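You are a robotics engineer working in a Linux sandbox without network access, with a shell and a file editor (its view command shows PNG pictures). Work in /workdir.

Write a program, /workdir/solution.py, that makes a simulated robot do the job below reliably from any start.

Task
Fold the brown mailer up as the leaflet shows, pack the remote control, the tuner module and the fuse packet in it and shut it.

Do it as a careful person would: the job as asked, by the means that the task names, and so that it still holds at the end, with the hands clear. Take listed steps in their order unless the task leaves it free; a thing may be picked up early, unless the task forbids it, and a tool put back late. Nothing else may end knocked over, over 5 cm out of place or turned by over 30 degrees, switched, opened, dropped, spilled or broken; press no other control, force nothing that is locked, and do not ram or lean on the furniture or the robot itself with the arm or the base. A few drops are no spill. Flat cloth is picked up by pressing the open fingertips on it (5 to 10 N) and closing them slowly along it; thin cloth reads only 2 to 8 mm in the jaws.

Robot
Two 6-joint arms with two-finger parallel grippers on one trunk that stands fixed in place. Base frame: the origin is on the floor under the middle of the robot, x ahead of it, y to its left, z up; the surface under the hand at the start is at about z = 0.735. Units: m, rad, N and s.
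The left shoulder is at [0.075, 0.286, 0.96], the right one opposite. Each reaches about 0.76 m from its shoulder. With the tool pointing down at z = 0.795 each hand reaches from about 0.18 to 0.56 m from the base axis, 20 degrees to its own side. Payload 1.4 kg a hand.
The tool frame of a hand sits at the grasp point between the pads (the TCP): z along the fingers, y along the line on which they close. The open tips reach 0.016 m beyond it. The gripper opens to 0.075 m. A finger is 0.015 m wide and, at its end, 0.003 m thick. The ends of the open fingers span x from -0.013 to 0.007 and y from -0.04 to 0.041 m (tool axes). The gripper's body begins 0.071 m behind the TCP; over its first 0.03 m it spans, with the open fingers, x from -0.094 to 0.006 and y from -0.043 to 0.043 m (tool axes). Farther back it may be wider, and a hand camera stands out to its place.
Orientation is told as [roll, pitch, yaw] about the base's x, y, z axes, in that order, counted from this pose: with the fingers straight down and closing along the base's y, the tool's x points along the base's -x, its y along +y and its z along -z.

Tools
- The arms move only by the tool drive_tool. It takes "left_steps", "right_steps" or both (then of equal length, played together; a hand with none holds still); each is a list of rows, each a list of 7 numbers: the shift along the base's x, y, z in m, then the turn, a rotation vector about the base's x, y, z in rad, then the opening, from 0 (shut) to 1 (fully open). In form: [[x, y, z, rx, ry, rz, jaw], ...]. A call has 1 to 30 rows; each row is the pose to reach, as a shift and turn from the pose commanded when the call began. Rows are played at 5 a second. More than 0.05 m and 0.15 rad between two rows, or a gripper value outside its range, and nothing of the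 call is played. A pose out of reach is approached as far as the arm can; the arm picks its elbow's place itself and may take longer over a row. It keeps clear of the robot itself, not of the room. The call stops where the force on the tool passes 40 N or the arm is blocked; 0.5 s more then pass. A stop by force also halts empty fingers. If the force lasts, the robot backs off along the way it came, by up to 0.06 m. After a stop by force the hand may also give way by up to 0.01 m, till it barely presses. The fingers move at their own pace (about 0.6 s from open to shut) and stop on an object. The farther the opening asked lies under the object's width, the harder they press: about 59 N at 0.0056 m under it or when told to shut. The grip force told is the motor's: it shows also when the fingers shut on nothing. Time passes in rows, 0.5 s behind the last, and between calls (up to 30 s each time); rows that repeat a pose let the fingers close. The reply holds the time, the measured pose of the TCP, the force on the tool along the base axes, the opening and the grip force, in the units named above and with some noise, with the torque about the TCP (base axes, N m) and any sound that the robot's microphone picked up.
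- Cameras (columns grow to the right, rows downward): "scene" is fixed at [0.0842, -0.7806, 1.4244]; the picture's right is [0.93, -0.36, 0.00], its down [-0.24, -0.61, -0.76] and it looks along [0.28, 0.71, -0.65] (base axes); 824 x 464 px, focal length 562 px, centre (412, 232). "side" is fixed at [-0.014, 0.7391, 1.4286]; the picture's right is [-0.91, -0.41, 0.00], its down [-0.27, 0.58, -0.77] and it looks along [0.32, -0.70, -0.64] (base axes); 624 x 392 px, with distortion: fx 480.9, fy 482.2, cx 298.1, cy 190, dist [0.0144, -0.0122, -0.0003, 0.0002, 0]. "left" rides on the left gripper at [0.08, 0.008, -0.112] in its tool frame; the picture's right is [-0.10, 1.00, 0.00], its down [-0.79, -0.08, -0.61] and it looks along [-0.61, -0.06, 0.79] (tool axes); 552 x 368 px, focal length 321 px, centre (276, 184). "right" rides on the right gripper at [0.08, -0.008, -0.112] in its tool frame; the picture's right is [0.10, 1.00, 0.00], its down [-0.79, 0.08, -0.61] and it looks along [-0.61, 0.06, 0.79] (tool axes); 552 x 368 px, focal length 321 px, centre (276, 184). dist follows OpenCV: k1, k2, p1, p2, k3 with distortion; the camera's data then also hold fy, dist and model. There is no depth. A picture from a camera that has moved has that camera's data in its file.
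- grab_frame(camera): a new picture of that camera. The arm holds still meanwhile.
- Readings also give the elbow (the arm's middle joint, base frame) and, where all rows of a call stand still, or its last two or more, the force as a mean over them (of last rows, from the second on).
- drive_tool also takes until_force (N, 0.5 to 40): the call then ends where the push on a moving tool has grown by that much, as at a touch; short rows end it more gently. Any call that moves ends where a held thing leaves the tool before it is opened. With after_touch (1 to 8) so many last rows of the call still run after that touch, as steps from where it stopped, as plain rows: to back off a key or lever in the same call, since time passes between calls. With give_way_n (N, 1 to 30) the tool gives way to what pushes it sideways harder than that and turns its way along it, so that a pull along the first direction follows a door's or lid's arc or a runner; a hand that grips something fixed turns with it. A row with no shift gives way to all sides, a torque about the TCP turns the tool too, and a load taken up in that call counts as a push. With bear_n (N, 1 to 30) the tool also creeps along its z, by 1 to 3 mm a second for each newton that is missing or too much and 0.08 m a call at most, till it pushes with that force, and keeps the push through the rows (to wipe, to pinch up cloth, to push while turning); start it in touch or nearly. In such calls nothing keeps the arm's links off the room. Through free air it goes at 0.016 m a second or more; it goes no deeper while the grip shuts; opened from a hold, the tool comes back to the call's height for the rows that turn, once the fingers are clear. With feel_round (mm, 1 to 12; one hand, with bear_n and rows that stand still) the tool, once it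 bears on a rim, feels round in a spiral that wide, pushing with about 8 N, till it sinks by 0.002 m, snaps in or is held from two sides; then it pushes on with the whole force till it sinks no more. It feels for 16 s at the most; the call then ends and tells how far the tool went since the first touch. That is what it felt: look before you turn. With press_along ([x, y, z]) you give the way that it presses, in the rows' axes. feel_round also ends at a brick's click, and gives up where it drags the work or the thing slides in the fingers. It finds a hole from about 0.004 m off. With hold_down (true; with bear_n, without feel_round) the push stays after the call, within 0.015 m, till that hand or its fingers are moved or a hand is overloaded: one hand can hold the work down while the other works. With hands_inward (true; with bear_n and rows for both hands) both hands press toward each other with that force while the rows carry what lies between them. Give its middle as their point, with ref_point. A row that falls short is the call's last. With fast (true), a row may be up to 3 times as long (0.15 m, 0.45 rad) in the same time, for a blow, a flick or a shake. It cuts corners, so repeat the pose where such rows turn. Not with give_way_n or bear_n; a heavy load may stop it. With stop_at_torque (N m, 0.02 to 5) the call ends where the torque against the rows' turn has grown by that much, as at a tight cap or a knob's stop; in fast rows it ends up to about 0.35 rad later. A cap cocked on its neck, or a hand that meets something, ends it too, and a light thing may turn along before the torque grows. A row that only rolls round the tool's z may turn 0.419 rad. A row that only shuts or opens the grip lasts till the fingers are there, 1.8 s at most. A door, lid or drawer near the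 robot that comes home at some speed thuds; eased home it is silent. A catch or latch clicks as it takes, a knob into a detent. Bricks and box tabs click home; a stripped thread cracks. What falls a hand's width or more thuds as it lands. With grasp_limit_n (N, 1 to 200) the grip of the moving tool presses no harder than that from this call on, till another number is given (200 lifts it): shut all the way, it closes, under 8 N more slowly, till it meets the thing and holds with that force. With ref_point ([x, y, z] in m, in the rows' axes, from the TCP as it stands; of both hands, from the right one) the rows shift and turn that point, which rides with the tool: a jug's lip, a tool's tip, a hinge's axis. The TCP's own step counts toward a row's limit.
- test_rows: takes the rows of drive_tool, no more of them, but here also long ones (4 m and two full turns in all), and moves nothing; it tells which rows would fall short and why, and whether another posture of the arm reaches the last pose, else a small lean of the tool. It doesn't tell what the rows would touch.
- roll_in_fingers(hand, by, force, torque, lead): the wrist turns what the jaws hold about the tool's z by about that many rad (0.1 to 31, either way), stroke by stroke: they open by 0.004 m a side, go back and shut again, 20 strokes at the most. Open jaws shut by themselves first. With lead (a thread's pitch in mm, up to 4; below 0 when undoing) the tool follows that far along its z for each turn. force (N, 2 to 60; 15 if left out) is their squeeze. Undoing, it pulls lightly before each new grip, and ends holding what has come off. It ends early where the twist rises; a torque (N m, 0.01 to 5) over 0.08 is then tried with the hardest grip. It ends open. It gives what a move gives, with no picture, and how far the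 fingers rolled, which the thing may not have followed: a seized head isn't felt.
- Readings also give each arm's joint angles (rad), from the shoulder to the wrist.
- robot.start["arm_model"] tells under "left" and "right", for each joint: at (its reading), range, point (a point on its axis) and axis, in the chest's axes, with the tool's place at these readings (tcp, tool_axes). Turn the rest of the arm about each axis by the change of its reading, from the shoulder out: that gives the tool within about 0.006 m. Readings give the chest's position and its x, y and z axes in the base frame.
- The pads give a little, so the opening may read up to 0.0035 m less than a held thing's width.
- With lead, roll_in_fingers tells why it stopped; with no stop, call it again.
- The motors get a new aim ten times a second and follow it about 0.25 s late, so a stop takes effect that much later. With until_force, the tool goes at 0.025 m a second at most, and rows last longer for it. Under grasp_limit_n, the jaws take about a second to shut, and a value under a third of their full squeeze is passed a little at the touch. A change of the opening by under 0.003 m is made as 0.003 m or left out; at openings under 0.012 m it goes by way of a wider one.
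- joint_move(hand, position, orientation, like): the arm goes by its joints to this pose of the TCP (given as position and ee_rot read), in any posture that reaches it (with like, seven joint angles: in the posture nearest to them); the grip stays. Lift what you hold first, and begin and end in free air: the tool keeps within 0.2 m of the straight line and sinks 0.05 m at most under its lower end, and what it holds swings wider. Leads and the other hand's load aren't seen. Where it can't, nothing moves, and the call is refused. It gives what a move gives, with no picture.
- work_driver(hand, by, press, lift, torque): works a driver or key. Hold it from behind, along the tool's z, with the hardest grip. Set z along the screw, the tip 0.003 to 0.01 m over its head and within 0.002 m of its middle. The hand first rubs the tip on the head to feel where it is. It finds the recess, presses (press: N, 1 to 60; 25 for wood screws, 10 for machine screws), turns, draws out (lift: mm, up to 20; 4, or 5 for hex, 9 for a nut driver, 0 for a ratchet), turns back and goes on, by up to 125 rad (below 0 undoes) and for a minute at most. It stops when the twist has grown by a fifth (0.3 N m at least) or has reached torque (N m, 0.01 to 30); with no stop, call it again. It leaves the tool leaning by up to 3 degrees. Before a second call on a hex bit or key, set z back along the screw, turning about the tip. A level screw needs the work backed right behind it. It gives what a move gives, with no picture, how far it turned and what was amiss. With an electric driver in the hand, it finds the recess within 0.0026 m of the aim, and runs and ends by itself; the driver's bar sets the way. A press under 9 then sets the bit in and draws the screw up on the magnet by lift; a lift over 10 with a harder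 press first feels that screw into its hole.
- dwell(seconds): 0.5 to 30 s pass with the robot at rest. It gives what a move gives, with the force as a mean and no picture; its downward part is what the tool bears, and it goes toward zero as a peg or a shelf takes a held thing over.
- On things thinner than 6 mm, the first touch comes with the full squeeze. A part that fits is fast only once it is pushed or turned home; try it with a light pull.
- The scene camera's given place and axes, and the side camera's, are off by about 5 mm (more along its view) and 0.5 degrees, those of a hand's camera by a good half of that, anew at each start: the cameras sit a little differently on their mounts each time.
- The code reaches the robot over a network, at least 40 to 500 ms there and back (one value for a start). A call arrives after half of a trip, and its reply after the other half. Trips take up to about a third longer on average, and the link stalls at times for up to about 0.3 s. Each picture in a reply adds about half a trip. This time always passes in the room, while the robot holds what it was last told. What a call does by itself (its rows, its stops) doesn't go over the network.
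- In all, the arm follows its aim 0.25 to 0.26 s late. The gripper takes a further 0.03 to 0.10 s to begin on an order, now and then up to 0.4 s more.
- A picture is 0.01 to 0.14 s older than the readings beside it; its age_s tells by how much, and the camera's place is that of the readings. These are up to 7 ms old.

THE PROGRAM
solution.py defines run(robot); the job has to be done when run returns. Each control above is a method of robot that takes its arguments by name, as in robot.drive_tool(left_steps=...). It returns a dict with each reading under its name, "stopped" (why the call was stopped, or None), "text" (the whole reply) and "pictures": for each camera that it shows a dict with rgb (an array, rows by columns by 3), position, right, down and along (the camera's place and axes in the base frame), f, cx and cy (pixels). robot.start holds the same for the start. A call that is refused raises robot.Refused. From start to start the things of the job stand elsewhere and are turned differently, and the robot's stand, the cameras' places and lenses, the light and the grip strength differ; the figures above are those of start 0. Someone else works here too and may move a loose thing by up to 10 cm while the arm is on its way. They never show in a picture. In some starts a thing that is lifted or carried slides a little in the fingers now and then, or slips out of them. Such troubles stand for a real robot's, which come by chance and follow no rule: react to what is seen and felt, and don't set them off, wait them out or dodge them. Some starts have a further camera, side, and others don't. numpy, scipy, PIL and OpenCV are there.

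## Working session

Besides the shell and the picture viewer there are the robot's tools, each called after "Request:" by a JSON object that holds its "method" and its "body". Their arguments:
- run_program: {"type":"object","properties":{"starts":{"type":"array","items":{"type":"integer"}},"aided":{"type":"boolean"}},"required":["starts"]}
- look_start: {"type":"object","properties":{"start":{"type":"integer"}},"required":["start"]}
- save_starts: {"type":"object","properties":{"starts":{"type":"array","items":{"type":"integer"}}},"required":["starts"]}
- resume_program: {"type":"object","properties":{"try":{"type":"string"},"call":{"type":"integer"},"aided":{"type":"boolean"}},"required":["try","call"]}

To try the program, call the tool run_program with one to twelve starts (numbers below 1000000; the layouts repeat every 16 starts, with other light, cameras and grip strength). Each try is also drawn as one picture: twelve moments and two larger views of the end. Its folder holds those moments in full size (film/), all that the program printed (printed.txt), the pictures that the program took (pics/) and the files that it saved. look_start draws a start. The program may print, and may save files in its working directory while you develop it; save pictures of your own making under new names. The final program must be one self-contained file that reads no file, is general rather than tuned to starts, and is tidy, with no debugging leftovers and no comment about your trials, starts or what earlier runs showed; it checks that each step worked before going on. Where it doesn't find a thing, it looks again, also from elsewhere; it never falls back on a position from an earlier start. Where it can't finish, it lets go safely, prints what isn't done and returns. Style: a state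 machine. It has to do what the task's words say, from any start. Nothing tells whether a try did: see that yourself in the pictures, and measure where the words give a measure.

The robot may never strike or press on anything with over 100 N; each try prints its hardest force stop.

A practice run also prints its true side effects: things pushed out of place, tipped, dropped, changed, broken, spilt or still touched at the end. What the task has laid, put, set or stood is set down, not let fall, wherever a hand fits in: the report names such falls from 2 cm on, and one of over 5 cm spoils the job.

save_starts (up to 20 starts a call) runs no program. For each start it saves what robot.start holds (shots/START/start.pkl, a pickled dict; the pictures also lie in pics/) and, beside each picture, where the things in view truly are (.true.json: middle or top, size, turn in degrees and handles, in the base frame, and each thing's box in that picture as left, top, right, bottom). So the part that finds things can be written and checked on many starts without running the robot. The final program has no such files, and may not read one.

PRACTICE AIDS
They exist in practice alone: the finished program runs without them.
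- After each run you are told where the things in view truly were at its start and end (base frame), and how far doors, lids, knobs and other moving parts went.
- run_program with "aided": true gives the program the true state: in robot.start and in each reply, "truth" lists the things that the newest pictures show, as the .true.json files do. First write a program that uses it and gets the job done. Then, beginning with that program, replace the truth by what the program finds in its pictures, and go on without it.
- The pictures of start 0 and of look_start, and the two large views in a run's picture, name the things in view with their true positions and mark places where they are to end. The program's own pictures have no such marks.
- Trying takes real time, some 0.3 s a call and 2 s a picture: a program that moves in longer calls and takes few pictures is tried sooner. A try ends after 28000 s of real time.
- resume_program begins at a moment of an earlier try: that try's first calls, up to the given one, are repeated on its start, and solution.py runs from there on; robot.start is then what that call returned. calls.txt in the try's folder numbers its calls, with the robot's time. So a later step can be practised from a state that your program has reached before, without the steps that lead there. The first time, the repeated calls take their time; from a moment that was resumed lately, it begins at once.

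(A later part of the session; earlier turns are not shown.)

```bash
cd /workdir/dev; ls -la; wc -l *.py; cat ops.py
```

```text
total 154404
drwxr-xr-x 2 agent agent     4096 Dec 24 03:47 .
drwxr-xr-x 7 agent agent     4096 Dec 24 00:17 ..
-rw-r--r-- 1 agent agent      736 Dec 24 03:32 an.py
-rw-r--r-- 1 agent agent    12620 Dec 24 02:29 arm.py
-rw-r--r-- 1 agent agent     1888 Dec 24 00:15 ba.py
-rw-r--r-- 1 agent agent       93 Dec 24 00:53 build.sh
-rw-r--r-- 1 agent agent     2193 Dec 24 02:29 dbg.py
-rw-r--r-- 1 agent agent      574 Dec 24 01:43 ed.py
-rw-r--r-- 1 agent agent     1594 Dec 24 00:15 em.py
-rw-r--r-- 1 agent agent     1671 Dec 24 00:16 em2.py
-rw-r--r-- 1 agent agent     2128 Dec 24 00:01 exp1.py
-rw-r--r-- 1 agent agent     1913 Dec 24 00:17 exp2.py
-rw-r--r-- 1 agent agent     3008 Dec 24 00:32 exp3.py
-rw-r--r-- 1 agent agent     4180 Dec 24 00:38 exp4.py
-rw-r--r-- 1 agent agent     2670 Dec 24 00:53 exp5.py
-rw-r--r-- 1 agent agent     2303 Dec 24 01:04 exp6.py
-rw-r--r-- 1 agent agent     2209 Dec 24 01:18 exp7.py
-rw-r--r-- 1 agent agent     3742 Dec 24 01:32 exp8.py
-rw-r--r-- 1 agent agent      745 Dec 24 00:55 fake.py
-rw-r--r-- 1 agent agent      213 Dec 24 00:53 film.py
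-rw-r--r-- 1 agent agent 78429245 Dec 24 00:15 fit0.pkl
-rw-r--r-- 1 agent agent     3429 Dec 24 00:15 fit0.py
-rw-r--r-- 1 agent agent 78429279 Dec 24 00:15 fit1.pkl
-rw-r--r-- 1 agent agent     1109 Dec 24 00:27 fr.py
-rw-r--r-- 1 agent agent      867 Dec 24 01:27 frc.py
-rw-r--r-- 1 agent agent      694 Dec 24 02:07 k1.py
-rw-r--r-- 1 agent agent     3344 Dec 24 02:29 kin.py
-rw-r--r-- 1 agent agent      345 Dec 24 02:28 lg.sh
-rw-r--r-- 1 agent agent      328 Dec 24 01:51 many.sh
-rw-r--r-- 1 agent agent      607 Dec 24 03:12 mk.py
-rw-r--r-- 1 agent agent     2320 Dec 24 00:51 model.py
-rw-r--r-- 1 agent agent   999955 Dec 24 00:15 mos.png
-rw-r--r-- 1 agent agent     1132 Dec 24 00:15 mosaic.py
-rw-r--r-- 1 agent agent     3209 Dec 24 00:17 mot0.py
-rw-r--r-- 1 agent agent    19917 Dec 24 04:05 ops.py
-rw-r--r-- 1 agent agent     1152 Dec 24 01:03 pr.py
-rw-r--r-- 1 agent agent      763 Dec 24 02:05 pv.py
-rw-r--r-- 1 agent agent      850 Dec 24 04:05 real.py
-rw-r--r-- 1 agent agent     1103 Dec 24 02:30 runner.py
-rw-r--r-- 1 agent agent     1451 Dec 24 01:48 s1.py
-rw-r--r-- 1 agent agent      193 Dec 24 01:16 s2.py
-rw-r--r-- 1 agent agent     1211 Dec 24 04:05 seq.py
-rw-r--r-- 1 agent agent      847 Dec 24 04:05 st.py
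-rw-r--r-- 1 agent agent    14622 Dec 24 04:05 sur.py
-rw-r--r-- 1 agent agent      816 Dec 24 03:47 tab.py
-rw-r--r-- 1 agent agent      802 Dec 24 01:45 tl.py
-rw-r--r-- 1 agent agent     1352 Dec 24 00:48 tr.py
-rw-r--r-- 1 agent agent      859 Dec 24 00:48 tr2.py
-rw-r--r-- 1 agent agent     1134 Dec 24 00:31 tv.py
-rw-r--r-- 1 agent agent     8519 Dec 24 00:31 vis.py
     9 an.py
   264 arm.py
    24 ba.py
    36 dbg.py
    11 ed.py
    26 em.py
    26 em2.py
    47 exp1.py
    34 exp2.py
    52 exp3.py
    64 exp4.py
    38 exp5.py
    37 exp6.py
    38 exp7.py
    62 exp8.py
    15 fake.py
     3 film.py
    62 fit0.py
    19 fr.py
    16 frc.py
    10 k1.py
   103 kin.py
     7 mk.py
    46 model.py
    20 mosaic.py
    53 mot0.py
   365 ops.py
    18 pr.py
    15 pv.py
    14 real.py
    17 runner.py
    18 s1.py
     5 s2.py
    24 seq.py
    15 st.py
   147 sur.py
     9 tab.py
    12 tl.py
    28 tr.py
    19 tr2.py
    17 tv.py
   166 vis.py
  2011 total


# ---------------------------------------------------------------- the job
X, Y, Z = np.eye(3)
OTHER = {"left": "right", "right": "left"}
WORK_X = 0.385
THINGS = {"remote control": (0.042, 0.146), "tuner module": (0.046, 0.092), "fuse packet": (0.040, 0.062)}


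def across(out=0.0, pitch=0.0):
    """Left tool axes, closing along y, camera toward the robot; the hand leans outward and toward the robot."""
    return rx(-np.radians(out)) @ ry(-np.radians(pitch)) @ DOWN


def along(out=0.0, pitch=0.0):
    """Left tool axes, closing along x, camera outward; the hand leans outward and toward the robot."""
    return ry(-np.radians(pitch)) @ rx(-np.radians(out)) @ rz(-np.pi / 2) @ DOWN


def at(x, y, z):
    return np.array([x, y, z]) / 1000


def sole(R):
    """How far the lowest corner of the shut fingertips lies under their middle."""
    return -min((R @ at(x, y, 1))[2] for x in (-6, 7) for y in (-3, 3)) * Z


class Job:
    def __init__(self, rig):
        self.rig, self.go = rig, rig.go
        self.angles = dict.fromkeys(PANELS, 0.0)

    def park(self, hands, rise=60):
        hands = [hands] if hands in HANDS else hands
        ways = {}
        for hand in hands:
            p, R = self.rig.at(hand, True)
            rest = Way(at(-30, 200, 130), rz(-0.7) @ across(15, 15), speed=0.25, swing=True)
            ways[hand] = [Way(rows=2), Way(p + unit(Z - R[:, 2]) * rise / 1000), rest if hand == "left" else rest.mirrored()]
        self.rig.move(ways)

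    def hold(self, hand, x, y):
        R = along(33)
        p = at(x, y, 3) + sole(R)
        self.go(hand, Way(p + 0.07 * Z, R, 0.07, speed=0.25, swing=True), Way(p + 0.012 * Z), Way(p, speed=0.05),
                Way(force=-22 * Z, rows=2))

    def pry(self, hands, hinge, inward, length, R, push=6.0, start=0.0, top=55, moment=0.04):
        """Lifts a flat panel by pushing on its edge, so that it keeps a slope that a finger gets under."""
        start, top = np.radians([start, top])
        depth = np.clip(length * np.sin(start), 0, 0.022)

        def edge(angle):
            return hinge + length * (Z * np.sin(angle) - inward * np.cos(angle)) - 0.002 * inward - depth * Z + sole(R)

        def load(angle):
            lift = moment / length * min(1, (angle - start) / (0.25 + start))
            return inward * (push * np.cos(angle) + lift * np.sin(angle)) + Z * (lift * np.cos(angle) - push * np.sin(angle))

        first = edge(start) - 0.01 * inward
        self.go(hands, Way(first + 0.035 * Z, R, 0, speed=0.25, swing=True), Way(first + 0.01 * Z),
                Way(first, force=-3 * Z, speed=0.05), Way(edge(start), force=3.5 * inward - 3 * Z, speed=0.04),
                Way(force=5 * inward - 2 * Z, rows=2), Way(force=push * inward - 2 * Z, rows=push // 4), Way(force=load(start)),
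                *[Way(edge(a), force=load(a), speed=0.05) for a in np.linspace(start, top, 6)[1:]],
                Way(edge(top) - 0.02 * inward), Way(first + 0.03 * Z))

    def front_wall(self, hand):
        for _ in range(7):
            angle = self.angles["front"]
            if angle > 22:
                break
            if angle < 2.5:
                self.pry(hand, at(-56.5, 60, 0), X, 0.0705, along(12, -8), 12, 0, 35, 0.22)
            else:
                self.pry(hand, at(-56.5, 60, 0), X, 0.0705, along(12, -5), 7, angle, 64, 0.22)
            self.see()
        self.overfold_front(hand)
        self.see()

    def overfold_front(self, hand):
        start = self.angles["front"]

        def push(angle, R, share=1.0):
            turn = ry(np.radians(angle))
            if angle < 90:
                p, force = on("front", at(-127, 60, 1.5), {"front": angle}) - at(3, 0, 22), (3, 0, 3.1)
            else:
                p, force = on("front", at(-108, 60, -3), {"front": angle}), (1, 0, 5)
            return Way(p + sole(R), R, force=turn @ force * share, speed=0.08)

        R = along(12, -4)
        first = push(start, R).p
        self.go(hand, Way(first + at(-10, 0, 25), R, 0, speed=0.25, swing=True), Way(first - 0.008 * X, speed=0.06),
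                Way(first, force=3 * X, speed=0.04, rows=2),
                *[push(a, R) for a in np.linspace(start, 88, 6)[1:]], *[push(a, along(25, 5)) for a in (105, 122, 138)],
                Way(force=6 * (X - Z), rows=15), *[push(a, along(25, 5), 0) for a in (125, 100)],
                Way(at(-85, 60, 60)))

    def front_ear(self, hand):
        def pin(x, y, z, gap, pitch, **more):
            R = along(30, pitch)
            return Way(at(x, y, z) - R[:, 1] * gap / 2000, R, gap / 1000, speed=0.08, **more)

        self.go(hand, Way(at(-95, 135, 55), along(30, 20), 0, speed=0.25, swing=True), pin(-74, 134, 16, 0, 20),
                pin(-55, 134, 16, 0, 20), pin(-35, 126, 16, 0, 14), pin(-24, 112, 18, 0, 4), pin(-21, 104, 22, 64, 0),
                pin(-21, 84, 26, 64, 0), pin(-28, 68, 28, 52, 0), pin(-40, 60, 28, 32, 0), pin(-52, 60, 28, 8, 0),
                Way(rows=5), pin(-36, 62, 28, 44, 0), pin(-22, 82, 28, 60, 0), pin(-22, 112, 28, 60, 0))
        self.see()

    def back_ear(self, hand):
        name = hand + " back ear"
        pitch = next(p for p in range(0, 41, 5) if self.rig.reaches(hand, Way(at(105, 110, 0), across(-18, p))))
        for _ in range(4):
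            if self.angles[name] > 12:
                break
            self.pry(hand, at(86, 95, 0), -Y, 0.051, across(-18, pitch), start=self.angles[name], top=60)
            self.see()

        def face(angle, off=3):
            return Way(on("left back ear", at(86, 134, -off), {"left back ear": angle}), speed=0.09)

        R = across(38, pitch)
        self.go(hand, Way(at(86, 158, 4) + sole(R), R), Way(at(86, 139, 4) + sole(R), speed=0.06),
                *[face(a) for a in np.linspace(30, 172, 7)], Way(force=-3 * Z, rows=5),
                *[face(a, 6) for a in (150, 120, 90, 65)], Way(at(80, 150, 80)))
        self.see()

    def pry_side(self, hand):
        for _ in range(4):
            bend = self.angles[hand + " top"] + self.angles[hand + " inner"]
            if bend > 24:
                break
            self.pry(hand, at(0, 174, 0), -Y, 0.07, across(-18), start=bend, top=76, moment=0.07)
            self.see()

    def ear_grip(self, wall, slant, back=0.0, out=20, **more):
        """Waypoint of a hand on a back ear, with the fingers at a slant to the back wall's normal."""
        R = ry(-np.radians(wall)) @ across(out, -slant)
        p = on("left back ear", at(94, 117, 1.5), {"back": wall, "left back ear": 90 - out})
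        return Way(p - back * R[:, 2], R, **more)

    def raise_back(self):
        """Raises the back wall by its ears in two strokes, and ends pressing the ears down on the base."""
        grip, rig = self.ear_grip, self.rig

        def widest(wall, back):
            return next(s for s in np.arange(42, -40, -2)
                        if all(rig.reaches(hand, grip(wall, s), grip(wall, s, back, 12)) for hand in HANDS))

        def stroke(start, top, slant):
            return [grip(a, slant, force=-2 * Z, torque=-0.16 * Y, rows=2) for a in np.linspace(start, top, 6)[1:]]

        wall = self.angles["back"]
        slant = widest(wall, 0.04)
        self.go(HANDS, grip(wall, slant - 8, 0.055, 12, gap=0.04, speed=0.25, swing=True), grip(wall, slant, 0.02, 12),
                grip(wall, slant, speed=0.06), Way(gap=0, rows=4))
        while slant < 36:
            top = slant + 54
            self.go(HANDS, *stroke(wall, top, slant), *[grip(a, slant) for a in np.linspace(top, 0.5 * top, 3)[1:]])
            wall = 0.5 * top
            lifted = Way(grip(wall, slant).p + 0.006 * Z, speed=0.06)
            self.go(HANDS, lifted)
            rig.pose = np.array([WORK_X, rig.pose[1], 0])
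            self.go(HANDS, lifted, grip(wall, slant))
            slant = widest(wall, 0)
            for hand in HANDS:
                self.go(hand, Way(gap=0.02, rows=2), grip(wall, slant), Way(gap=0, rows=4))
            self.see()
        self.go(HANDS, *stroke(wall, 87, slant), grip(87, slant, 0, 2, force=-9 * Z, torque=-0.05 * Y, rows=2))
        self.see({'back': 87})

    def roll_side(self, hand):
        """Pushes the outer wall upright and backs it with one finger while the other rolls the inner wall down."""
        def corner(outer, top, inner, pitch=34, back=0.0, push=(0, 0)):
            angles = {"left outer": outer, "left top": top, "left inner": inner}
            upper = on("left inner", at(14, 227, -1), angles)
            span = on("left outer", at(14, 123, 0), angles) - upper
            gap, R = min(0.07, np.linalg.norm(span)), across(min(56, np.degrees(np.arctan2(-span[2], span[1]))), pitch)
            return Way(upper + R[:, 1] * gap / 2 + back * Y, R, gap, (0, -push[0], -push[1]), speed=0.06 + 2 * back, rows=2)

        outer, top, inner = (self.angles[f"{hand} {name}"] for name in ("outer", "top", "inner"))
        self.go(hand, corner(outer, top, inner, 15, 0.05), corner(outer, top, inner, 20, 0.015),
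                corner(outer + 8, 8, inner + 7, 25, push=(1, 0)), corner(65, 10, 34, push=(1, 0)), corner(89, 10, 36, push=(2, 1)),
                corner(89, 12, 62, push=(2, 3)), corner(89, 15, 85, push=(2, 3)), corner(89, 17, 105, push=(2, 3)),
                corner(89, 22, 120, push=(2, 3)), corner(89, 40, 120, push=(2, 3)), self.astride(2, 14, z=26))
        self.see()

    def slide(self, shift):
        """Pushes the flat blank along x by the edges of both side flaps."""
        way, R = np.sign(shift) * X, along(8, -14 * np.sign(shift))
        start = at(0, 205, 0) - 0.064 * way + sole(R)
        end = start + (0.0095 + abs(shift)) * way
        self.go(HANDS, Way(start + 0.04 * Z, R, 0, speed=0.25, swing=True), Way(start + 0.01 * Z),
                Way(start, force=-2.5 * Z, speed=0.05), Way(force=2.5 * (way - Z)), Way(end, force=2.5 * (way - Z), speed=0.05),
                Way(force=2.5 * (way - Z), rows=2), Way(end - 0.01 * way + 0.004 * Z), Way(end - 0.01 * way + 0.04 * Z))

    def pinch_front(self, hand):
        """Holds the front wall upright and the mailer down."""
        def grip(wall, rise=0.0, **more):
            return Way(on("front", at(-90, 42, 1.5), {"front": wall}) + rise * Z, along(35, 90 - wall), **more)

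        wall = self.angles["front"]
        self.go(hand, grip(wall - 8, 0.06, gap=0.05, speed=0.25, swing=True), grip(wall), Way(gap=0, rows=4),
                grip(86, rows=2), Way(force=-14 * Z, rows=2))

    def lift_side(self, hand):
        """Creases an outer wall by carrying its inner wall up and part of the way back."""
        def grip(outer, bend, back=0.0, **more):
            R = across(90 - outer - bend, 22)
            p = on("left inner", at(-14, 220, 1.5), {"left outer": outer, "left top": 5, "left inner": bend - 5})
            return Way(p - back * R[:, 2], R, **more)

        outer = self.angles[hand + " outer"]
        bend = max(36 - outer, self.angles[hand + " top"] + self.angles[hand + " inner"])
        self.go(hand, grip(outer, bend + 8, 0.05, gap=0.04, speed=0.25, swing=True), grip(outer, bend, 0.034),
                grip(outer, bend, speed=0.08), Way(gap=0, rows=4),
                *[grip(a, b, force=rx(np.radians(a)) @ (0, 0, 2)) for a, b in np.linspace((outer, bend), (82, 8), 7)[1:]],
                Way(rows=2), grip(60, 18), grip(36, 24), Way(gap=0.04, rows=2), grip(36, 24, 0.055), Way(at(-30, 240, 135)))
        self.see({hand + ' outer': 37, hand + ' top': 3, hand + ' inner': 19})

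    def astride(self, force, gap, rows=3, z=15):
        """Waypoint of a hand astride a side wall, with its palm bearing on the wall's top."""
        R = across(0, 34)
        return Way(at(14, 98.5 - gap / 2, z), R, gap / 1000, (0, -1, -force),
                   np.cross(R @ at(7, 0, -79), -force * Z) * (z < 20), rows=rows)

    def push_front(self, hand, force):
        R = along(30, 10)
        self.go(hand, Way(at(-95, 30, 100), R, 0, speed=0.25, swing=True), Way(at(-90, 30, 58)), Way(at(-70, 30, 58), force=3 * X, speed=0.06),
                Way(at(-58, 30, 60), force=force * (X - 0.4 * Z), rows=4), Way(force=force * (X - 0.4 * Z), rows=4), Way(at(-80, 30, 58), rows=3), Way(at(-95, 30, 100)))

    def clasp(self, hand):
        """Keeps both long walls upright: one finger pushes the front wall, the other bears on the back ear."""
        R, force = along(54, 10) @ rz(np.pi), np.array([8, -2.5, -18])
        self.go(hand, Way(at(-50, 130, 125), across(35, 20), 0.075, speed=0.25, swing=True),
                Way(at(-50, 90, 105), R, speed=0.25, swing=True), Way(at(-50, 65, 67)),
                Way(at(-23, 65, 62), force=X, speed=0.05), Way(force=X, rows=2), Way(at(-23, 65, 51), force=2 * X - 5 * Z, speed=0.03),
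                Way(at(-22, 52, 51), force=(3, -2, -8), speed=0.03), Way(force=force, rows=3))
        self.see()
        self.lean(hand, force, 0.071)

    def lean(self, hand, force, gap=None):
        """Makes a hand exert a force at the place where it has got to."""
        self.rig.move({hand: [Way(*self.rig.at(hand), gap, force * [1, SIDE[hand], 1], rows=2)]})

    def pinch_back(self, hand):
        grip = self.ear_grip
        self.go(hand, Way(at(-10, 100, 135), across(0, 35), 0.04, speed=0.2), grip(87, 42, 0.045, 0), grip(87, 42, 0, 0, speed=0.08),
                Way(gap=0, rows=4), Way(force=-9 * Z, torque=-0.05 * Y, rows=2))

    def let_go(self, hands, gap=0.03):
        self.go(hands, Way(gap=gap, rows=2))
        self.park(hands)

    def lock_side(self, hand):
        """Works the top crease, brings the tabs over their slots without clamping, and presses till they click."""
        press, self.rig.heard = self.astride, ""
        for gap in (9.7, 9.5, 9.9, 9.6, 9.3, 10.1, 9.7, 9.0):
            self.go(hand, press(15, 14), press(15, 34, 1), press(28, 34), press(28, 34, 4), press(3, 34, 2), press(3, 14),
                    press(3, gap, 1), press(3, gap))
            self.go(hand, press(30, gap, 6), press(30, gap, 2), press(28, 17, 1), press(28, 17, 5), press(10, 17))
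            if "click" in self.rig.heard:
                return
        raise Trouble("the tabs do not click home")

    def choose_grasp(self, hand, p, yaw):
        """The most upright axes with which a hand reaches a lying thing across its width, and their lean."""
        origin, B = place(self.rig.pose)
        arm, margin = self.rig.arms[hand], 0.02 * unit([p[0] - 0.06, p[1] - 0.3 * SIDE[hand], 0])
        options = [(abs(lean - 5) + 2.5 * abs(tilt) - 4 * np.cos(yaw + turn), lean, tilt, turn)
                   for lean in range(-20, 41, 5) for tilt in range(-25, 26, 5) for turn in (0, np.pi)]
        for _, lean, tilt, turn in sorted(options):
            R = rz(yaw + turn) @ across(tilt, lean)
            if all(arm.solve(p + shift, R, 0.1) is not None for shift in (0, margin, margin + 0.05 * Z)):
                return B.T @ (p - origin), B.T @ R, lean
        raise Trouble("a thing lies out of reach")

    def pack(self, name, level):
        width = THINGS[name][0]
        spot, yaw = self.find(name)
        hand = "left" if spot[1] > self.rig.pose[1] else "right"
        p, R, lean = self.choose_grasp(hand, np.append(spot, BOARD_Z + 0.002), yaw)
        p = p + sole(R) + abs(R[2, 1]) * width / 2 * Z
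        beside = at(-30, 280, 115)
        self.go(hand, Way(beside, gap=0.075, speed=0.25))
        self.rig.move({hand: [Way(p + 0.05 * Z, R, speed=0.25, swing=True), Way(p + 0.015 * Z), Way(p, speed=0.05),
                              Way(gap=width - 0.006, rows=3), Way(rows=2), Way(p + 0.05 * Z)]})
        R = along(lean, 12)
        rest = at(12, 0, 9 + 16 * level) + sole(R)
        self.go(hand, Way(beside, R, speed=0.2, swing=True), Way(at(-6, 0, 100), speed=0.2))
        self.go(hand, Way(rest + 0.012 * Z), Way(rest, force=-3 * Z, speed=0.04), Way(force=-3 * Z, rows=2),
                Way(gap=width + 0.008), Way(rows=2), Way(at(-6, 0, 100)), Way(at(-30, 150, 120), speed=0.25))
        self.park(hand, 0)
        self.see()

    def edge_grip(self, panel, point, slant, angles, back=0.0, **more):
        """Waypoint of a hand whose jaws take the lid's flap or wing between them, from above and outside."""
        angles = {"back": 90, **angles}
        slant = np.radians(slant)
        R = folded(angles)[panel][0] @ rz(slant) @ tool(-X, Y)
        return Way(on(panel, point, angles) - back * R[:, 2], R, **more)

    def crease_flap(self, hand):
        def grip(flap, back=0.0, **more):
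            return self.edge_grip("flap", at(275, 25, 1.5), 50, {"flap": flap}, back, **more)

        self.go(hand, Way(at(20, 200, 260), speed=0.25), grip(0, 0.08, gap=0.06, speed=0.25, swing=True), grip(0), Way(gap=0, rows=4),
                *[grip(a, force=-6 * Z, torque=-0.24 * Y) for a in np.linspace(0, 132, 12)], Way(force=-6 * Z, torque=-0.24 * Y, rows=5),
                *[grip(a, force=-3 * Z) for a in (115, 100, 85, 70)], Way(gap=0.03, rows=2), grip(70, 0.08))
        self.go(hand, Way(at(-60, 200, 200), speed=0.25))
        self.park(hand, 0)
        self.see()

    def crease_wings(self):
        def grip(wing, back=0.0, **more):
            return self.edge_grip("left wing", at(184, 122, 1.5), 70, {"left wing": wing}, back, **more)

        self.go(HANDS, grip(0, 0.06, gap=0.06, speed=0.25, swing=True), grip(0), Way(gap=0, rows=4), Way(force=-3 * Z))
        for hand in HANDS:
            self.go(hand, *[grip(a, force=-3 * Z, torque=0.14 * Z) for a in np.linspace(0, 110, 9)[1:]],
                    Way(force=-3 * Z, torque=0.14 * Z, rows=2), *[grip(a, force=-3 * Z) for a in (95, 80, 65, 52)])
        self.go(HANDS, Way(gap=0.024, rows=2), grip(52, 0.05))
        self.see()

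    def flatten_wings(self, hands):
        def pin(wing, off=0.0, **more):
            angles = {"back": 90, "left wing": wing}
            tip = on("left wing", at(180, 130, -off), angles)
            gap, R = min(0.07, 0.062 - tip[0] + 0.012 * (wing < 110)), along(72)
            return Way(tip + X * gap / 2, R, gap, speed=0.08, **more)

        self.go(hands, Way(at(30, 175, 135), along(72), 0.05, speed=0.2, swing=True), pin(52, 14), *[pin(a) for a in (52, 70, 88, 105, 120, 135, 150, 170)],
                Way(rows=5), *[pin(a, 4) for a in (140, 115, 90)], Way(at(36, 150, 135)))
        self.park(hands, 0)
        self.see()

    def tuck(self, hand):
        def corner(lid, flap, pitch, spare=0.0, rise=0.0, **more):
            angles = {"back": 90, "lid": lid, "flap": flap}
            R = along(25, pitch)
            tip, crease = on("flap", at(281, 20, 0), angles), on("lid", at(237, 20, 0), angles)
            normal = folded(angles)["lid"][0][:, 2]
            gap = (tip - crease) @ normal / (R[:, 1] @ normal)
            gap += np.sign(gap) * spare
            return Way(tip - R[:, 1] * gap / 2 + rise * Z, R, abs(gap), **{"speed": 0.06, **more})

        lid, flap = self.angles["lid"], self.angles["flap"]
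        self.go(hand, Way(at(-40, 150, 240), speed=0.25), corner(lid, flap, 0, 0.02, 0.03, speed=0.25, swing=True),
                corner(lid, flap, 0, 0.02), corner(lid + 4, 95, 0, 0.02, force=-2 * Z), corner(lid + 14, 112, 0, 0.012, force=-3 * Z),
                corner(lid + 20, 116, 2, 0, force=-3 * Z, rows=3))
        self.see()
        self.go(hand, *[corner(a, 116, a - 22, force=-3 * Z) for a in (35, 45, 55, 63)], Way(force=-3 * Z, rows=2))
        self.see()
        self.go(hand, Way(gap=0.07, force=-2 * Z, rows=2), corner(63, 116, 41, 0.02, 0.07, speed=0.12))
        self.see()

    def press_lid(self, hand):
        def press(lid, force, off=0.0):
            R = along(25, 5)
            return Way(on("lid", at(215, 10, -off), {"back": 90, "lid": lid}) + sole(R), R, 0, -force * Z, speed=0.08)

        self.go(hand, press(55, 0, 30), press(60, 0), press(70, 3), press(80, 5), press(92, 6), Way(force=-8 * Z, rows=6), press(90, 0, 40))
        self.park(hand)
        self.see()
```

```bash
cd /workdir/dev; cat arm.py; cat model.py; cat seq.py; cat real.py; cat runner.py
```

```text
# ---------------------------------------------------------------- the arms
STIFFNESS = np.array([80.0, 80.0, 80.0, 10.0, 10.0, 10.0])
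PLAY = np.array([0.007, 0.009, 0.009, 0.023, 0.018, 0.018])
PLAY_PER_LOAD = np.array([0, 0.0021, 0.0021, 0, 0, 0])
LAG = np.array([0, 0, 0, 0.42, 0.42, 0.42])
BACKLASH = 0.0022
TIP = np.array([0.0, 0.0, 0.015])
ERROR_SPREAD = np.array([0.008, 0.012, 0.012, 0.06, 0.04, 0.04, 0.03, 0.03, 0.012] + [0.004] * 3 + [0.005] * 3)


class Trouble(Exception):
    """A step cannot go on as planned."""


class Way:
    """A waypoint of the fingertips in the mailer's frame; place, axes and opening carry over where left out."""

    def __init__(self, p=None, R=None, gap=None, force=(0, 0, 0), torque=(0, 0, 0), speed=0.12, swing=False, rows=1):
        self.p, self.R, self.gap, self.load = p, R, gap, np.array([force, torque], float)
        self.speed, self.swing, self.rows = speed, swing, rows

    def mirrored(self):
        m = np.array([1, -1, 1])
        return Way(None if self.p is None else self.p * m, None if self.R is None else self.R * np.outer(m, m),
                   self.gap, self.load[0] * m, -self.load[1] * m, self.speed, self.swing, self.rows)


class Arm:
    """One arm: the errors of its readings, and the commands that bring the fingertips where they are wanted."""

    def __init__(self, hand, start):
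        self.hand, self.side = hand, SIDE[hand]
        self.errors, self.sights, self.mount_seen = np.zeros(15), [], None
        self.read(start)
        self.restart(self.q)
        self.gap = self.gap_read
        p, R = fk(hand, self.q)
        view = View(start["pictures"][hand])
        self.mount_p, self.mount_R = R.T @ (view.C - p), R.T @ view.R

    def read(self, reply):
        self.q = joints_from_reading(self.hand, reply[self.hand + "_joint angles"])
        self.gap_read = reply[self.hand + "_finger_gap"]
        self.force_read = np.array(reply[self.hand + "_contact_force"])

    def restart(self, q):
        self.command = self.wanted = self.aim = q
        self.heading, self.load, self.unsure = np.zeros(6), np.zeros((2, 3)), False

    def tcp(self, q, errors=None):
        errors = self.errors if errors is None else errors
        p, R = fk(self.hand, q + errors[:6])
        return p + errors[6:9], R

    def tip(self, q=None):
        p, R = self.tcp(self.q - BACKLASH * self.heading if q is None else q)
        return p + R @ TIP, R

    def solve(self, p, R, margin=0.03):
        q = ik(self.hand, p - R @ TIP - self.errors[6:9], R)
        if q is None:
            return None
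        q = q - self.errors[:6]
        return q if np.all(q > Q_LOW + margin) and np.all(q < Q_HIGH - margin) else None

    def camera(self, q, errors):
        p, R = self.tcp(q, errors)
        return p + R @ (self.mount_p + errors[9:12]), R @ rexp(errors[12:]) @ self.mount_R

    def learn(self, view, info):
        """Refits the errors of the readings with one more measured place of the hand's camera."""
        spread = np.linalg.inv(info) + np.diag(np.repeat([0.0012, 0.004], 3) ** 2)
        self.sights.append((view.q, view.C, view.R, np.linalg.cholesky(np.linalg.inv(spread)).T))
        self.refit()

    def refit(self):
        def misses(errors):
            out = [errors / ERROR_SPREAD]
            if self.mount_seen is not None:
                out.append((self.mount_p + errors[9:12] - self.mount_seen) / 0.0007)
            for q, C, R, weight in self.sights:
                C_model, R_model = self.camera(q, errors)
                out.append(weight @ np.append(C_model - C, rlog(R_model @ R.T)))
            return np.concatenate(out)

        self.errors = least_squares(misses, self.errors, x_scale=ERROR_SPREAD, loss="soft_l1", f_scale=2.5,
                                    max_nfev=8).x

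    def lead(self, q, load):
        """The command that brings the soft, rubbing joints to q while the fingertips exert a force and a torque."""
        step = q - self.aim
        self.heading = np.clip(self.heading + step / 0.002, -1, 1)
        self.aim, self.load = q, load
        points, axes, p, R = chain(self.hand, q + self.errors[:6])
        push = ((np.cross(p + R @ TIP - points, load[0]) + load[1]) * axes).sum(1)
        play = PLAY + BACKLASH + PLAY_PER_LOAD * np.abs(push - gravity_torque(points, axes, R))
        return np.clip(q + play * self.heading + LAG * step + push / STIFFNESS, Q_LOW + 0.012, Q_HIGH - 0.012)

    def row(self, step):
        (p0, R0), (p, R) = fk(self.hand, self.command), fk(self.hand, step[:6])
        return [*(p - p0).tolist(), *rlog(R @ R0.T).tolist(), float(np.clip(step[6] / 0.075, 0, 1))]


class Rig:
    """Both arms and the cameras, worked in the frame of the mailer."""
    chunk = 30

    def __init__(self, robot):
        self.robot = robot
        self.arms = {hand: Arm(hand, robot.start) for hand in HANDS}
        self.pose = np.array([0.38, 0.0, 0.0])
        self.fixed = {}
        self.heard = ""

    def take(self, reply):
        for arm in self.arms.values():
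            arm.read(reply)
        self.heard += reply["text"]
        return reply

    def resync(self, hand, lift=0.0):
        """Gives the arm a known command again, at the place where it stands."""
        arm = self.arms[hand]
        p, R = fk(hand, np.clip(arm.q, Q_LOW + 0.06, Q_HIGH - 0.06))
        p = p + [0, 0, lift]
        self.take(self.robot.joint_move(hand=hand, position=p.tolist(),
                                        orientation=Rot.from_matrix(R @ DOWN).as_euler("xyz").tolist()))
        arm.restart(ik(hand, p, R))

    def at(self, hand, aimed=False):
        """Place and axes of a hand's fingertips in the mailer's frame, as read or as last aimed."""
        arm, (origin, B) = self.arms[hand], place(self.pose)
        p, R = arm.tip(arm.aim if aimed else None)
        return B.T @ (p - origin), B.T @ R

    def reaches(self, hand, *ways):
        origin, B = place(self.pose)
        ways = [way if hand == "left" else way.mirrored() for way in ways]
        return all(self.arms[hand].solve(B @ way.p + origin, B @ way.R, 0.06) is not None for way in ways)

    def stretch(self, arm, way, state):
        """The straight piece from state to a waypoint: its rows needed, its sampler and its end."""
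        origin, B = place(self.pose)
        q0, load0, gap0 = state
        p0, R0 = arm.tip(q0)
        p1 = p0 if way.p is None else B @ way.p + origin
        R1 = R0 if way.R is None else B @ way.R
        load1, gap1, turn = way.load @ B.T, gap0 if way.gap is None else way.gap, rlog(R1 @ R0.T)

        def joints(u):
            q = arm.solve(p0 + u * (p1 - p0), rexp(u * turn) @ R0, -0.1)
            if q is None:
                raise Trouble(f"the {arm.hand} hand does not reach {np.round(p1, 3)}")
            return q

        q1 = joints(1)

        def sampler(u):
            return q0 + u * (q1 - q0) if way.swing else joints(u), load0 + u * (load1 - load0), gap0 + u * (gap1 - gap0)

        rows = max(way.rows, 5 * np.linalg.norm(p1 - p0) / way.speed, np.linalg.norm(turn) / 0.135)
        return int(np.ceil(rows)), sampler, (q1, load1, gap1)

    def go(self, hands, *ways, **options):
        """Takes one hand or both through waypoints that are written for the left hand."""
        hands = [hands] if hands in HANDS else hands
        self.move({hand: [way if hand == "left" else way.mirrored() for way in ways] for hand in hands}, **options)

    def move(self, ways, **options):
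        """Takes the hands through their waypoints, which they pass together."""
        arms = [self.arms[hand] for hand in ways]
        states = {arm: (arm.aim, arm.load, arm.gap) for arm in arms}
        samples = []
        for k in range(max(map(len, ways.values()))):
            pieces = [self.stretch(arm, ways[arm.hand][k], states[arm]) if k < len(ways[arm.hand])
                      else (1, lambda u, state=states[arm]: state, states[arm]) for arm in arms]
            n = max(piece[0] for piece in pieces)
            samples += [[piece[1]((i + 1) / n) for piece in pieces] for i in range(n)]
            states = {arm: piece[2] for arm, piece in zip(arms, pieces)}
        plan = []
        for sample in samples + samples[-1:]:
            for arm, (q, load, gap) in zip(arms, sample):
                arm.wanted, arm.gap = arm.lead(q, load), gap
            plan.append([np.append(arm.wanted, arm.gap) for arm in self.arms.values()])
        self.play(np.array(plan), arms, **options)

    def play(self, plan, moving, **options):
        """Sends both arms' joint commands and openings, in as many calls as they need."""
        arms, stops = list(self.arms.values()), 0
        while len(plan):
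            rows, last = [], np.array([np.append(arm.command, gap) for arm, gap in zip(arms, plan[0, :, 6])])
            for step in plan:
                n = 1 + int(max(row_size(arm.hand, a[:6], b[:6]) for arm, a, b in zip(arms, last, step)))
                rows += list(np.linspace(last, step, n + 1)[1:])
                last = step
            plan, steps = np.array(rows), {}
            for j, arm in enumerate(arms):
                if arm in moving or not np.allclose(arm.command, arm.wanted):
                    steps[arm.hand + "_steps"] = [arm.row(row) for row in plan[:self.chunk, j]]
                    arm.command = plan[:self.chunk, j, :6][-1]
            reply = self.take(self.robot.drive_tool(**steps, **options))
            if "left the tool" in (reply["stopped"] or "") and stops < 6:
                for arm in arms:
                    arm.command, arm.unsure = arm.q, True
                plan, stops = plan[min(int(re.search(r"row (\d+)", reply["stopped"] + " row 1")[1]), len(plan)) - 1:], stops + 1
            elif reply["stopped"] or "out of reach" in reply["text"]:
                for arm in arms if reply["stopped"] else moving:
                    arm.restart(arm.q)
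                    arm.unsure = True
                raise Trouble("a move was cut short")
            else:
                plan = plan[self.chunk:]

    def look(self, camera):
        view = View(self.robot.grab_frame(camera=camera)["pictures"][camera])
        if camera in self.arms:
            arm = self.arms[camera]
            R = view.R @ arm.mount_R.T
            q = ik(camera, view.C - R @ arm.mount_p, R)
            arm.q = arm.q if q is None else q
            view.q = arm.q - BACKLASH * arm.heading
            view.C, view.R = arm.camera(view.q, arm.errors)
            view.hide_gripper(*arm.tcp(view.q), arm.gap_read, 24 if arm.mount_seen is None else 8)
        elif camera in self.fixed:
            view.C, view.R = self.fixed[camera]
        return view

    def calibrate(self):
        views = [View(p) for name, p in self.robot.start["pictures"].items() if name not in HANDS]
        self.pose, score = search_blank(views[:1], (0.4, 0), 0.25, np.radians(np.arange(-24, 25, 3)))
        for hand in HANDS:
            self.resync(hand)
        seen = {hand: [] for hand in HANDS}
        back = np.array([0.36 - self.pose[0], -self.pose[1], 0]) * 0.6
        for p, z, x in (((0.0, 0.14, 0.17), (0.1, -0.15, -1), (-1, 0.7, 0)),
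                        ((-0.02, 0.10, 0.11), (0.0, -0.8, -1), (-1, 0, 0)),
                        ((0.08, 0.11, 0.11), (0.5, -0.5, -1), (-0.4, 1, 0)),
                        ((0.03, 0.15, 0.12), (-0.05, -0.2, -1), (0.3, 1, 0))):
            ways = {}
            for hand in HANDS:
                m = np.array([1, SIDE[hand], 1])
                ways[hand] = [Way(p * m + back, tool(z * m, x * m), 0.075, speed=0.22, swing=True)]
            self.move(ways)
            for hand, arm in self.arms.items():
                view = self.look(hand)
                seen[hand].append(view)
                if len(arm.sights) < 2:
                    found, _ = search_blank([view], self.pose[:2], 0.08, self.pose[2] + np.radians(np.arange(-9, 10, 3)))
                    (o1, B1), (o0, B0) = place(found), place(self.pose)
                    view.C, view.R = B0 @ B1.T @ (view.C - o1) + o0, B0 @ B1.T @ view.R
                info = fit_camera(view, self.pose, (24, 16, 10, 6, 4, 3, 2, 2))
                if info is not None:
                    arm.learn(view, info)
        for hand, arm in self.arms.items():
            arm.mount_seen = find_tips(seen[hand], arm.mount_p, arm.mount_R)
            arm.refit()


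def row_size(hand, a, b):
    """The step between two commands, as a share of the longest row allowed."""
    (p0, R0), (p1, R1) = fk(hand, a), fk(hand, b)
    return max(np.linalg.norm(p1 - p0) / 0.048, np.linalg.norm(rlog(R1 @ R0.T)) / 0.146)


# ---------------------------------------------------------------- the mailer's panels
def cut_blank():
    """Each panel of the flat blank: its parent, a point and the axis of its crease, and its outline."""
    def whole(half):
        return half + [(x, -y) for x, y in half[::-1]]

    panels = {
        "base": (None, (0, 0), (0, 1), whole([(-56.5, 98), (56.5, 98)])),
        "front": ("base", (-56.5, 0), (0, 1), whole([(-116, 4), (-121, 9.5), (-127, 11), (-127, 95), (-56.5, 95)])),
        "back": ("base", (56.5, 0), (0, -1), whole([(56.5, 95), (127, 95)])),
        "lid": ("back", (127, 0), (0, -1), whole([(127, 87), (237, 87)])),
        "flap": ("lid", (237, 0), (0, -1), whole([(237, 83), (283, 83), (295, 78), (301, 65)]))}
    for hand, s in SIDE.items():
        ear = [(59, 95), (59, 143), (62, 146), (109, 146), (124, 121), (124, 95)]
        for name, parent, outline in (
                ("front ear", "front", [(-x, y) for x, y in ear[::-1]]),
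                ("back ear", "back", ear),
                ("wing", "lid", [(129, 87), (131.5, 102), (138, 115), (155, 135), (176, 149), (207, 149), (230, 87)]),
                ("outer", "base", [(-57, 98), (-57, 169), (57, 169), (57, 98)]),
                ("top", hand + " outer", [(-52.7, 169), (-52.7, 176), (52.7, 176), (52.7, 169)]),
                ("inner", hand + " top", [(-52.7, 176), (-50, 245), (50, 245), (52.7, 176)])):
            panels[f"{hand} {name}"] = (parent, (0, s * outline[0][1]), (s, 0), [(x, s * y) for x, y in outline][::int(s)])
    return {name: (parent, np.array([*point, 1.5]) / 1000, np.array([*axis, 0.0]),
                   np.array([(x, y, 1.5) for x, y in outline]) / 1000)
            for name, (parent, point, axis, outline) in panels.items()}


PANELS = cut_blank()


def folded(angles):
    """Turn and shift of each panel for these angles of the creases (degrees)."""
    frames = {None: (np.eye(3), np.zeros(3))}
    for name, (parent, point, axis, _) in PANELS.items():
        R, t = frames[parent]
        turn = rexp(axis * np.radians(angles.get(name, 0.0)))
        frames[name] = (R @ turn, t + R @ (point - turn @ point))
    return frames


def on(panel, point, angles):
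    """Where a point of the flat blank gets to with its panel."""
    R, t = folded(angles)[panel]
    return R @ point + t
STEPS=dict(
slide="""
j.H='left' if g.pose[1]>0 else 'right';j.W=OTHER[j.H];dx=np.clip(g.pose[0],.36,.39)-g.pose[0]
if abs(dx)>.008:j.slide(dx);j.park(HANDS);j.see()""",
side1='j.hold(W,40,50);j.back_ear(H);j.pry_side(H);j.park(HANDS);j.see()',
side2='j.hold(H,58,48);j.back_ear(W);j.pry_side(W);j.park(W)',
front='j.front_wall(W)',
fear1='j.pinch_front(W);j.park(H);j.see();j.front_ear(H);j.park(H)',
fear2='j.go(W,Way(gap=.04,rows=2));j.park(W);j.see();j.pinch_front(H);j.see();j.front_ear(W);j.let_go(H);j.park(W)',
back='j.see();j.raise_back()',
lift1='j.let_go(W);j.see();j.lift_side(W);j.pinch_back(W)',
clasp='j.let_go(H);j.see();j.clasp(H);j.see();j.go(W,Way(gap=.03,rows=2),j.ear_grip(87,42,.045,0),Way(at(-10,100,140),across(0,30)),Way(at(-30,240,140),across(30,20),speed=.2));j.see()',
roll1='j.roll_side(W)',
press1='j.lock_side(W)',
roll2='j.park(H);j.see();j.lift_side(H);j.roll_side(H)',
press2='j.lock_side(H)',
free='j.go(HANDS,Way(at(14,94,22),gap=.04,rows=3),Way(at(0,97,95),across(4,34)));j.park(HANDS);j.see()',
pack='[j.pack(n,i) for i,n in enumerate(THINGS)]',
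flap='j.crease_flap(H)',
wings='j.crease_wings()',
wings2='j.flatten_wings(HANDS)',
tuck='j.tuck(H)',
shut='j.press_lid(H)',
)


import inspect
class J(Job):
    cams=('scene','left','right')
    def find(s,n):t=s.rig.robot.T[n];return np.array(t['centre'][:2])+getattr(s,'offset',np.zeros(3))[:2],np.radians(t['yaw']+90)
    def see(s,expect={},**k):
        r=s.rig.robot;g=s.rig
        V={c:g.look(c) for c in s.cams}
        g.pose=r.pose()+s.offset;s.angles.update(expect);s.angles.update({k:t['now'] for k,t in r.fresh.items() if 'now' in t});tag=inspect.stack()[1].function;note(g,tag)
        r.dump('see',dict(tag=tag,fresh=list(r.fresh),pose=g.pose,angles=dict(s.angles),cams={c:(v.C,v.R) for c,v in V.items()},arms={h:(a.q,a.heading,a.errors,a.gap_read) for h,a in g.arms.items()}))
def begin(robot):
    r=Spy(robot);g=Rig(r);j=J(g);g.calibrate();j.offset=g.pose-r.pose();r.say('offset',mm(j.offset))
    return r,g,j,tuple((r.pose()[:2]*1e3).round().astype(int))
import traceback,base64
def run(robot):
    names=list(STEPS)
    if STATE:
        r=Spy(robot);g=Rig.__new__(Rig);g.robot=r;j=J(g);A,G,JJ,r.T,r.n=pickle.loads(base64.b64decode(STATE));g.__dict__.update(G);j.__dict__.update(JJ);g.arms={}
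        for h in HANDS:g.arms[h]=Arm.__new__(Arm);g.arms[h].__dict__.update({'wanted':A[h]['command'],'unsure':False,**A[h]})
    else:
        r,g,j,key=begin(robot);j.key=key;j.park(HANDS,0)
    def save(n):r.dump('state',(n,r.n,base64.b64encode(pickle.dumps(({h:a.__dict__ for h,a in g.arms.items()},{k:v for k,v in g.__dict__.items() if k not in('robot','arms')},{k:v for k,v in j.__dict__.items() if k not in('rig','go')},r.T,r.n))).decode()))
    exec(PRE)
    try:
        for i in range(names.index(FIRST),names.index(LAST)+1):
            save(names[i]);r.say('==',names[i],r.n)
            exec(STEPS[names[i]],dict(globals(),r=r,g=g,j=j,H=getattr(j,'H',0),W=getattr(j,'W',0)))
        save('after '+LAST);r.say('== end',r.n)
    except Exception as e:
        r.say('TROUBLE',repr(e),[f.name for f in traceback.extract_tb(e.__traceback__)][2:]);j.see()
```

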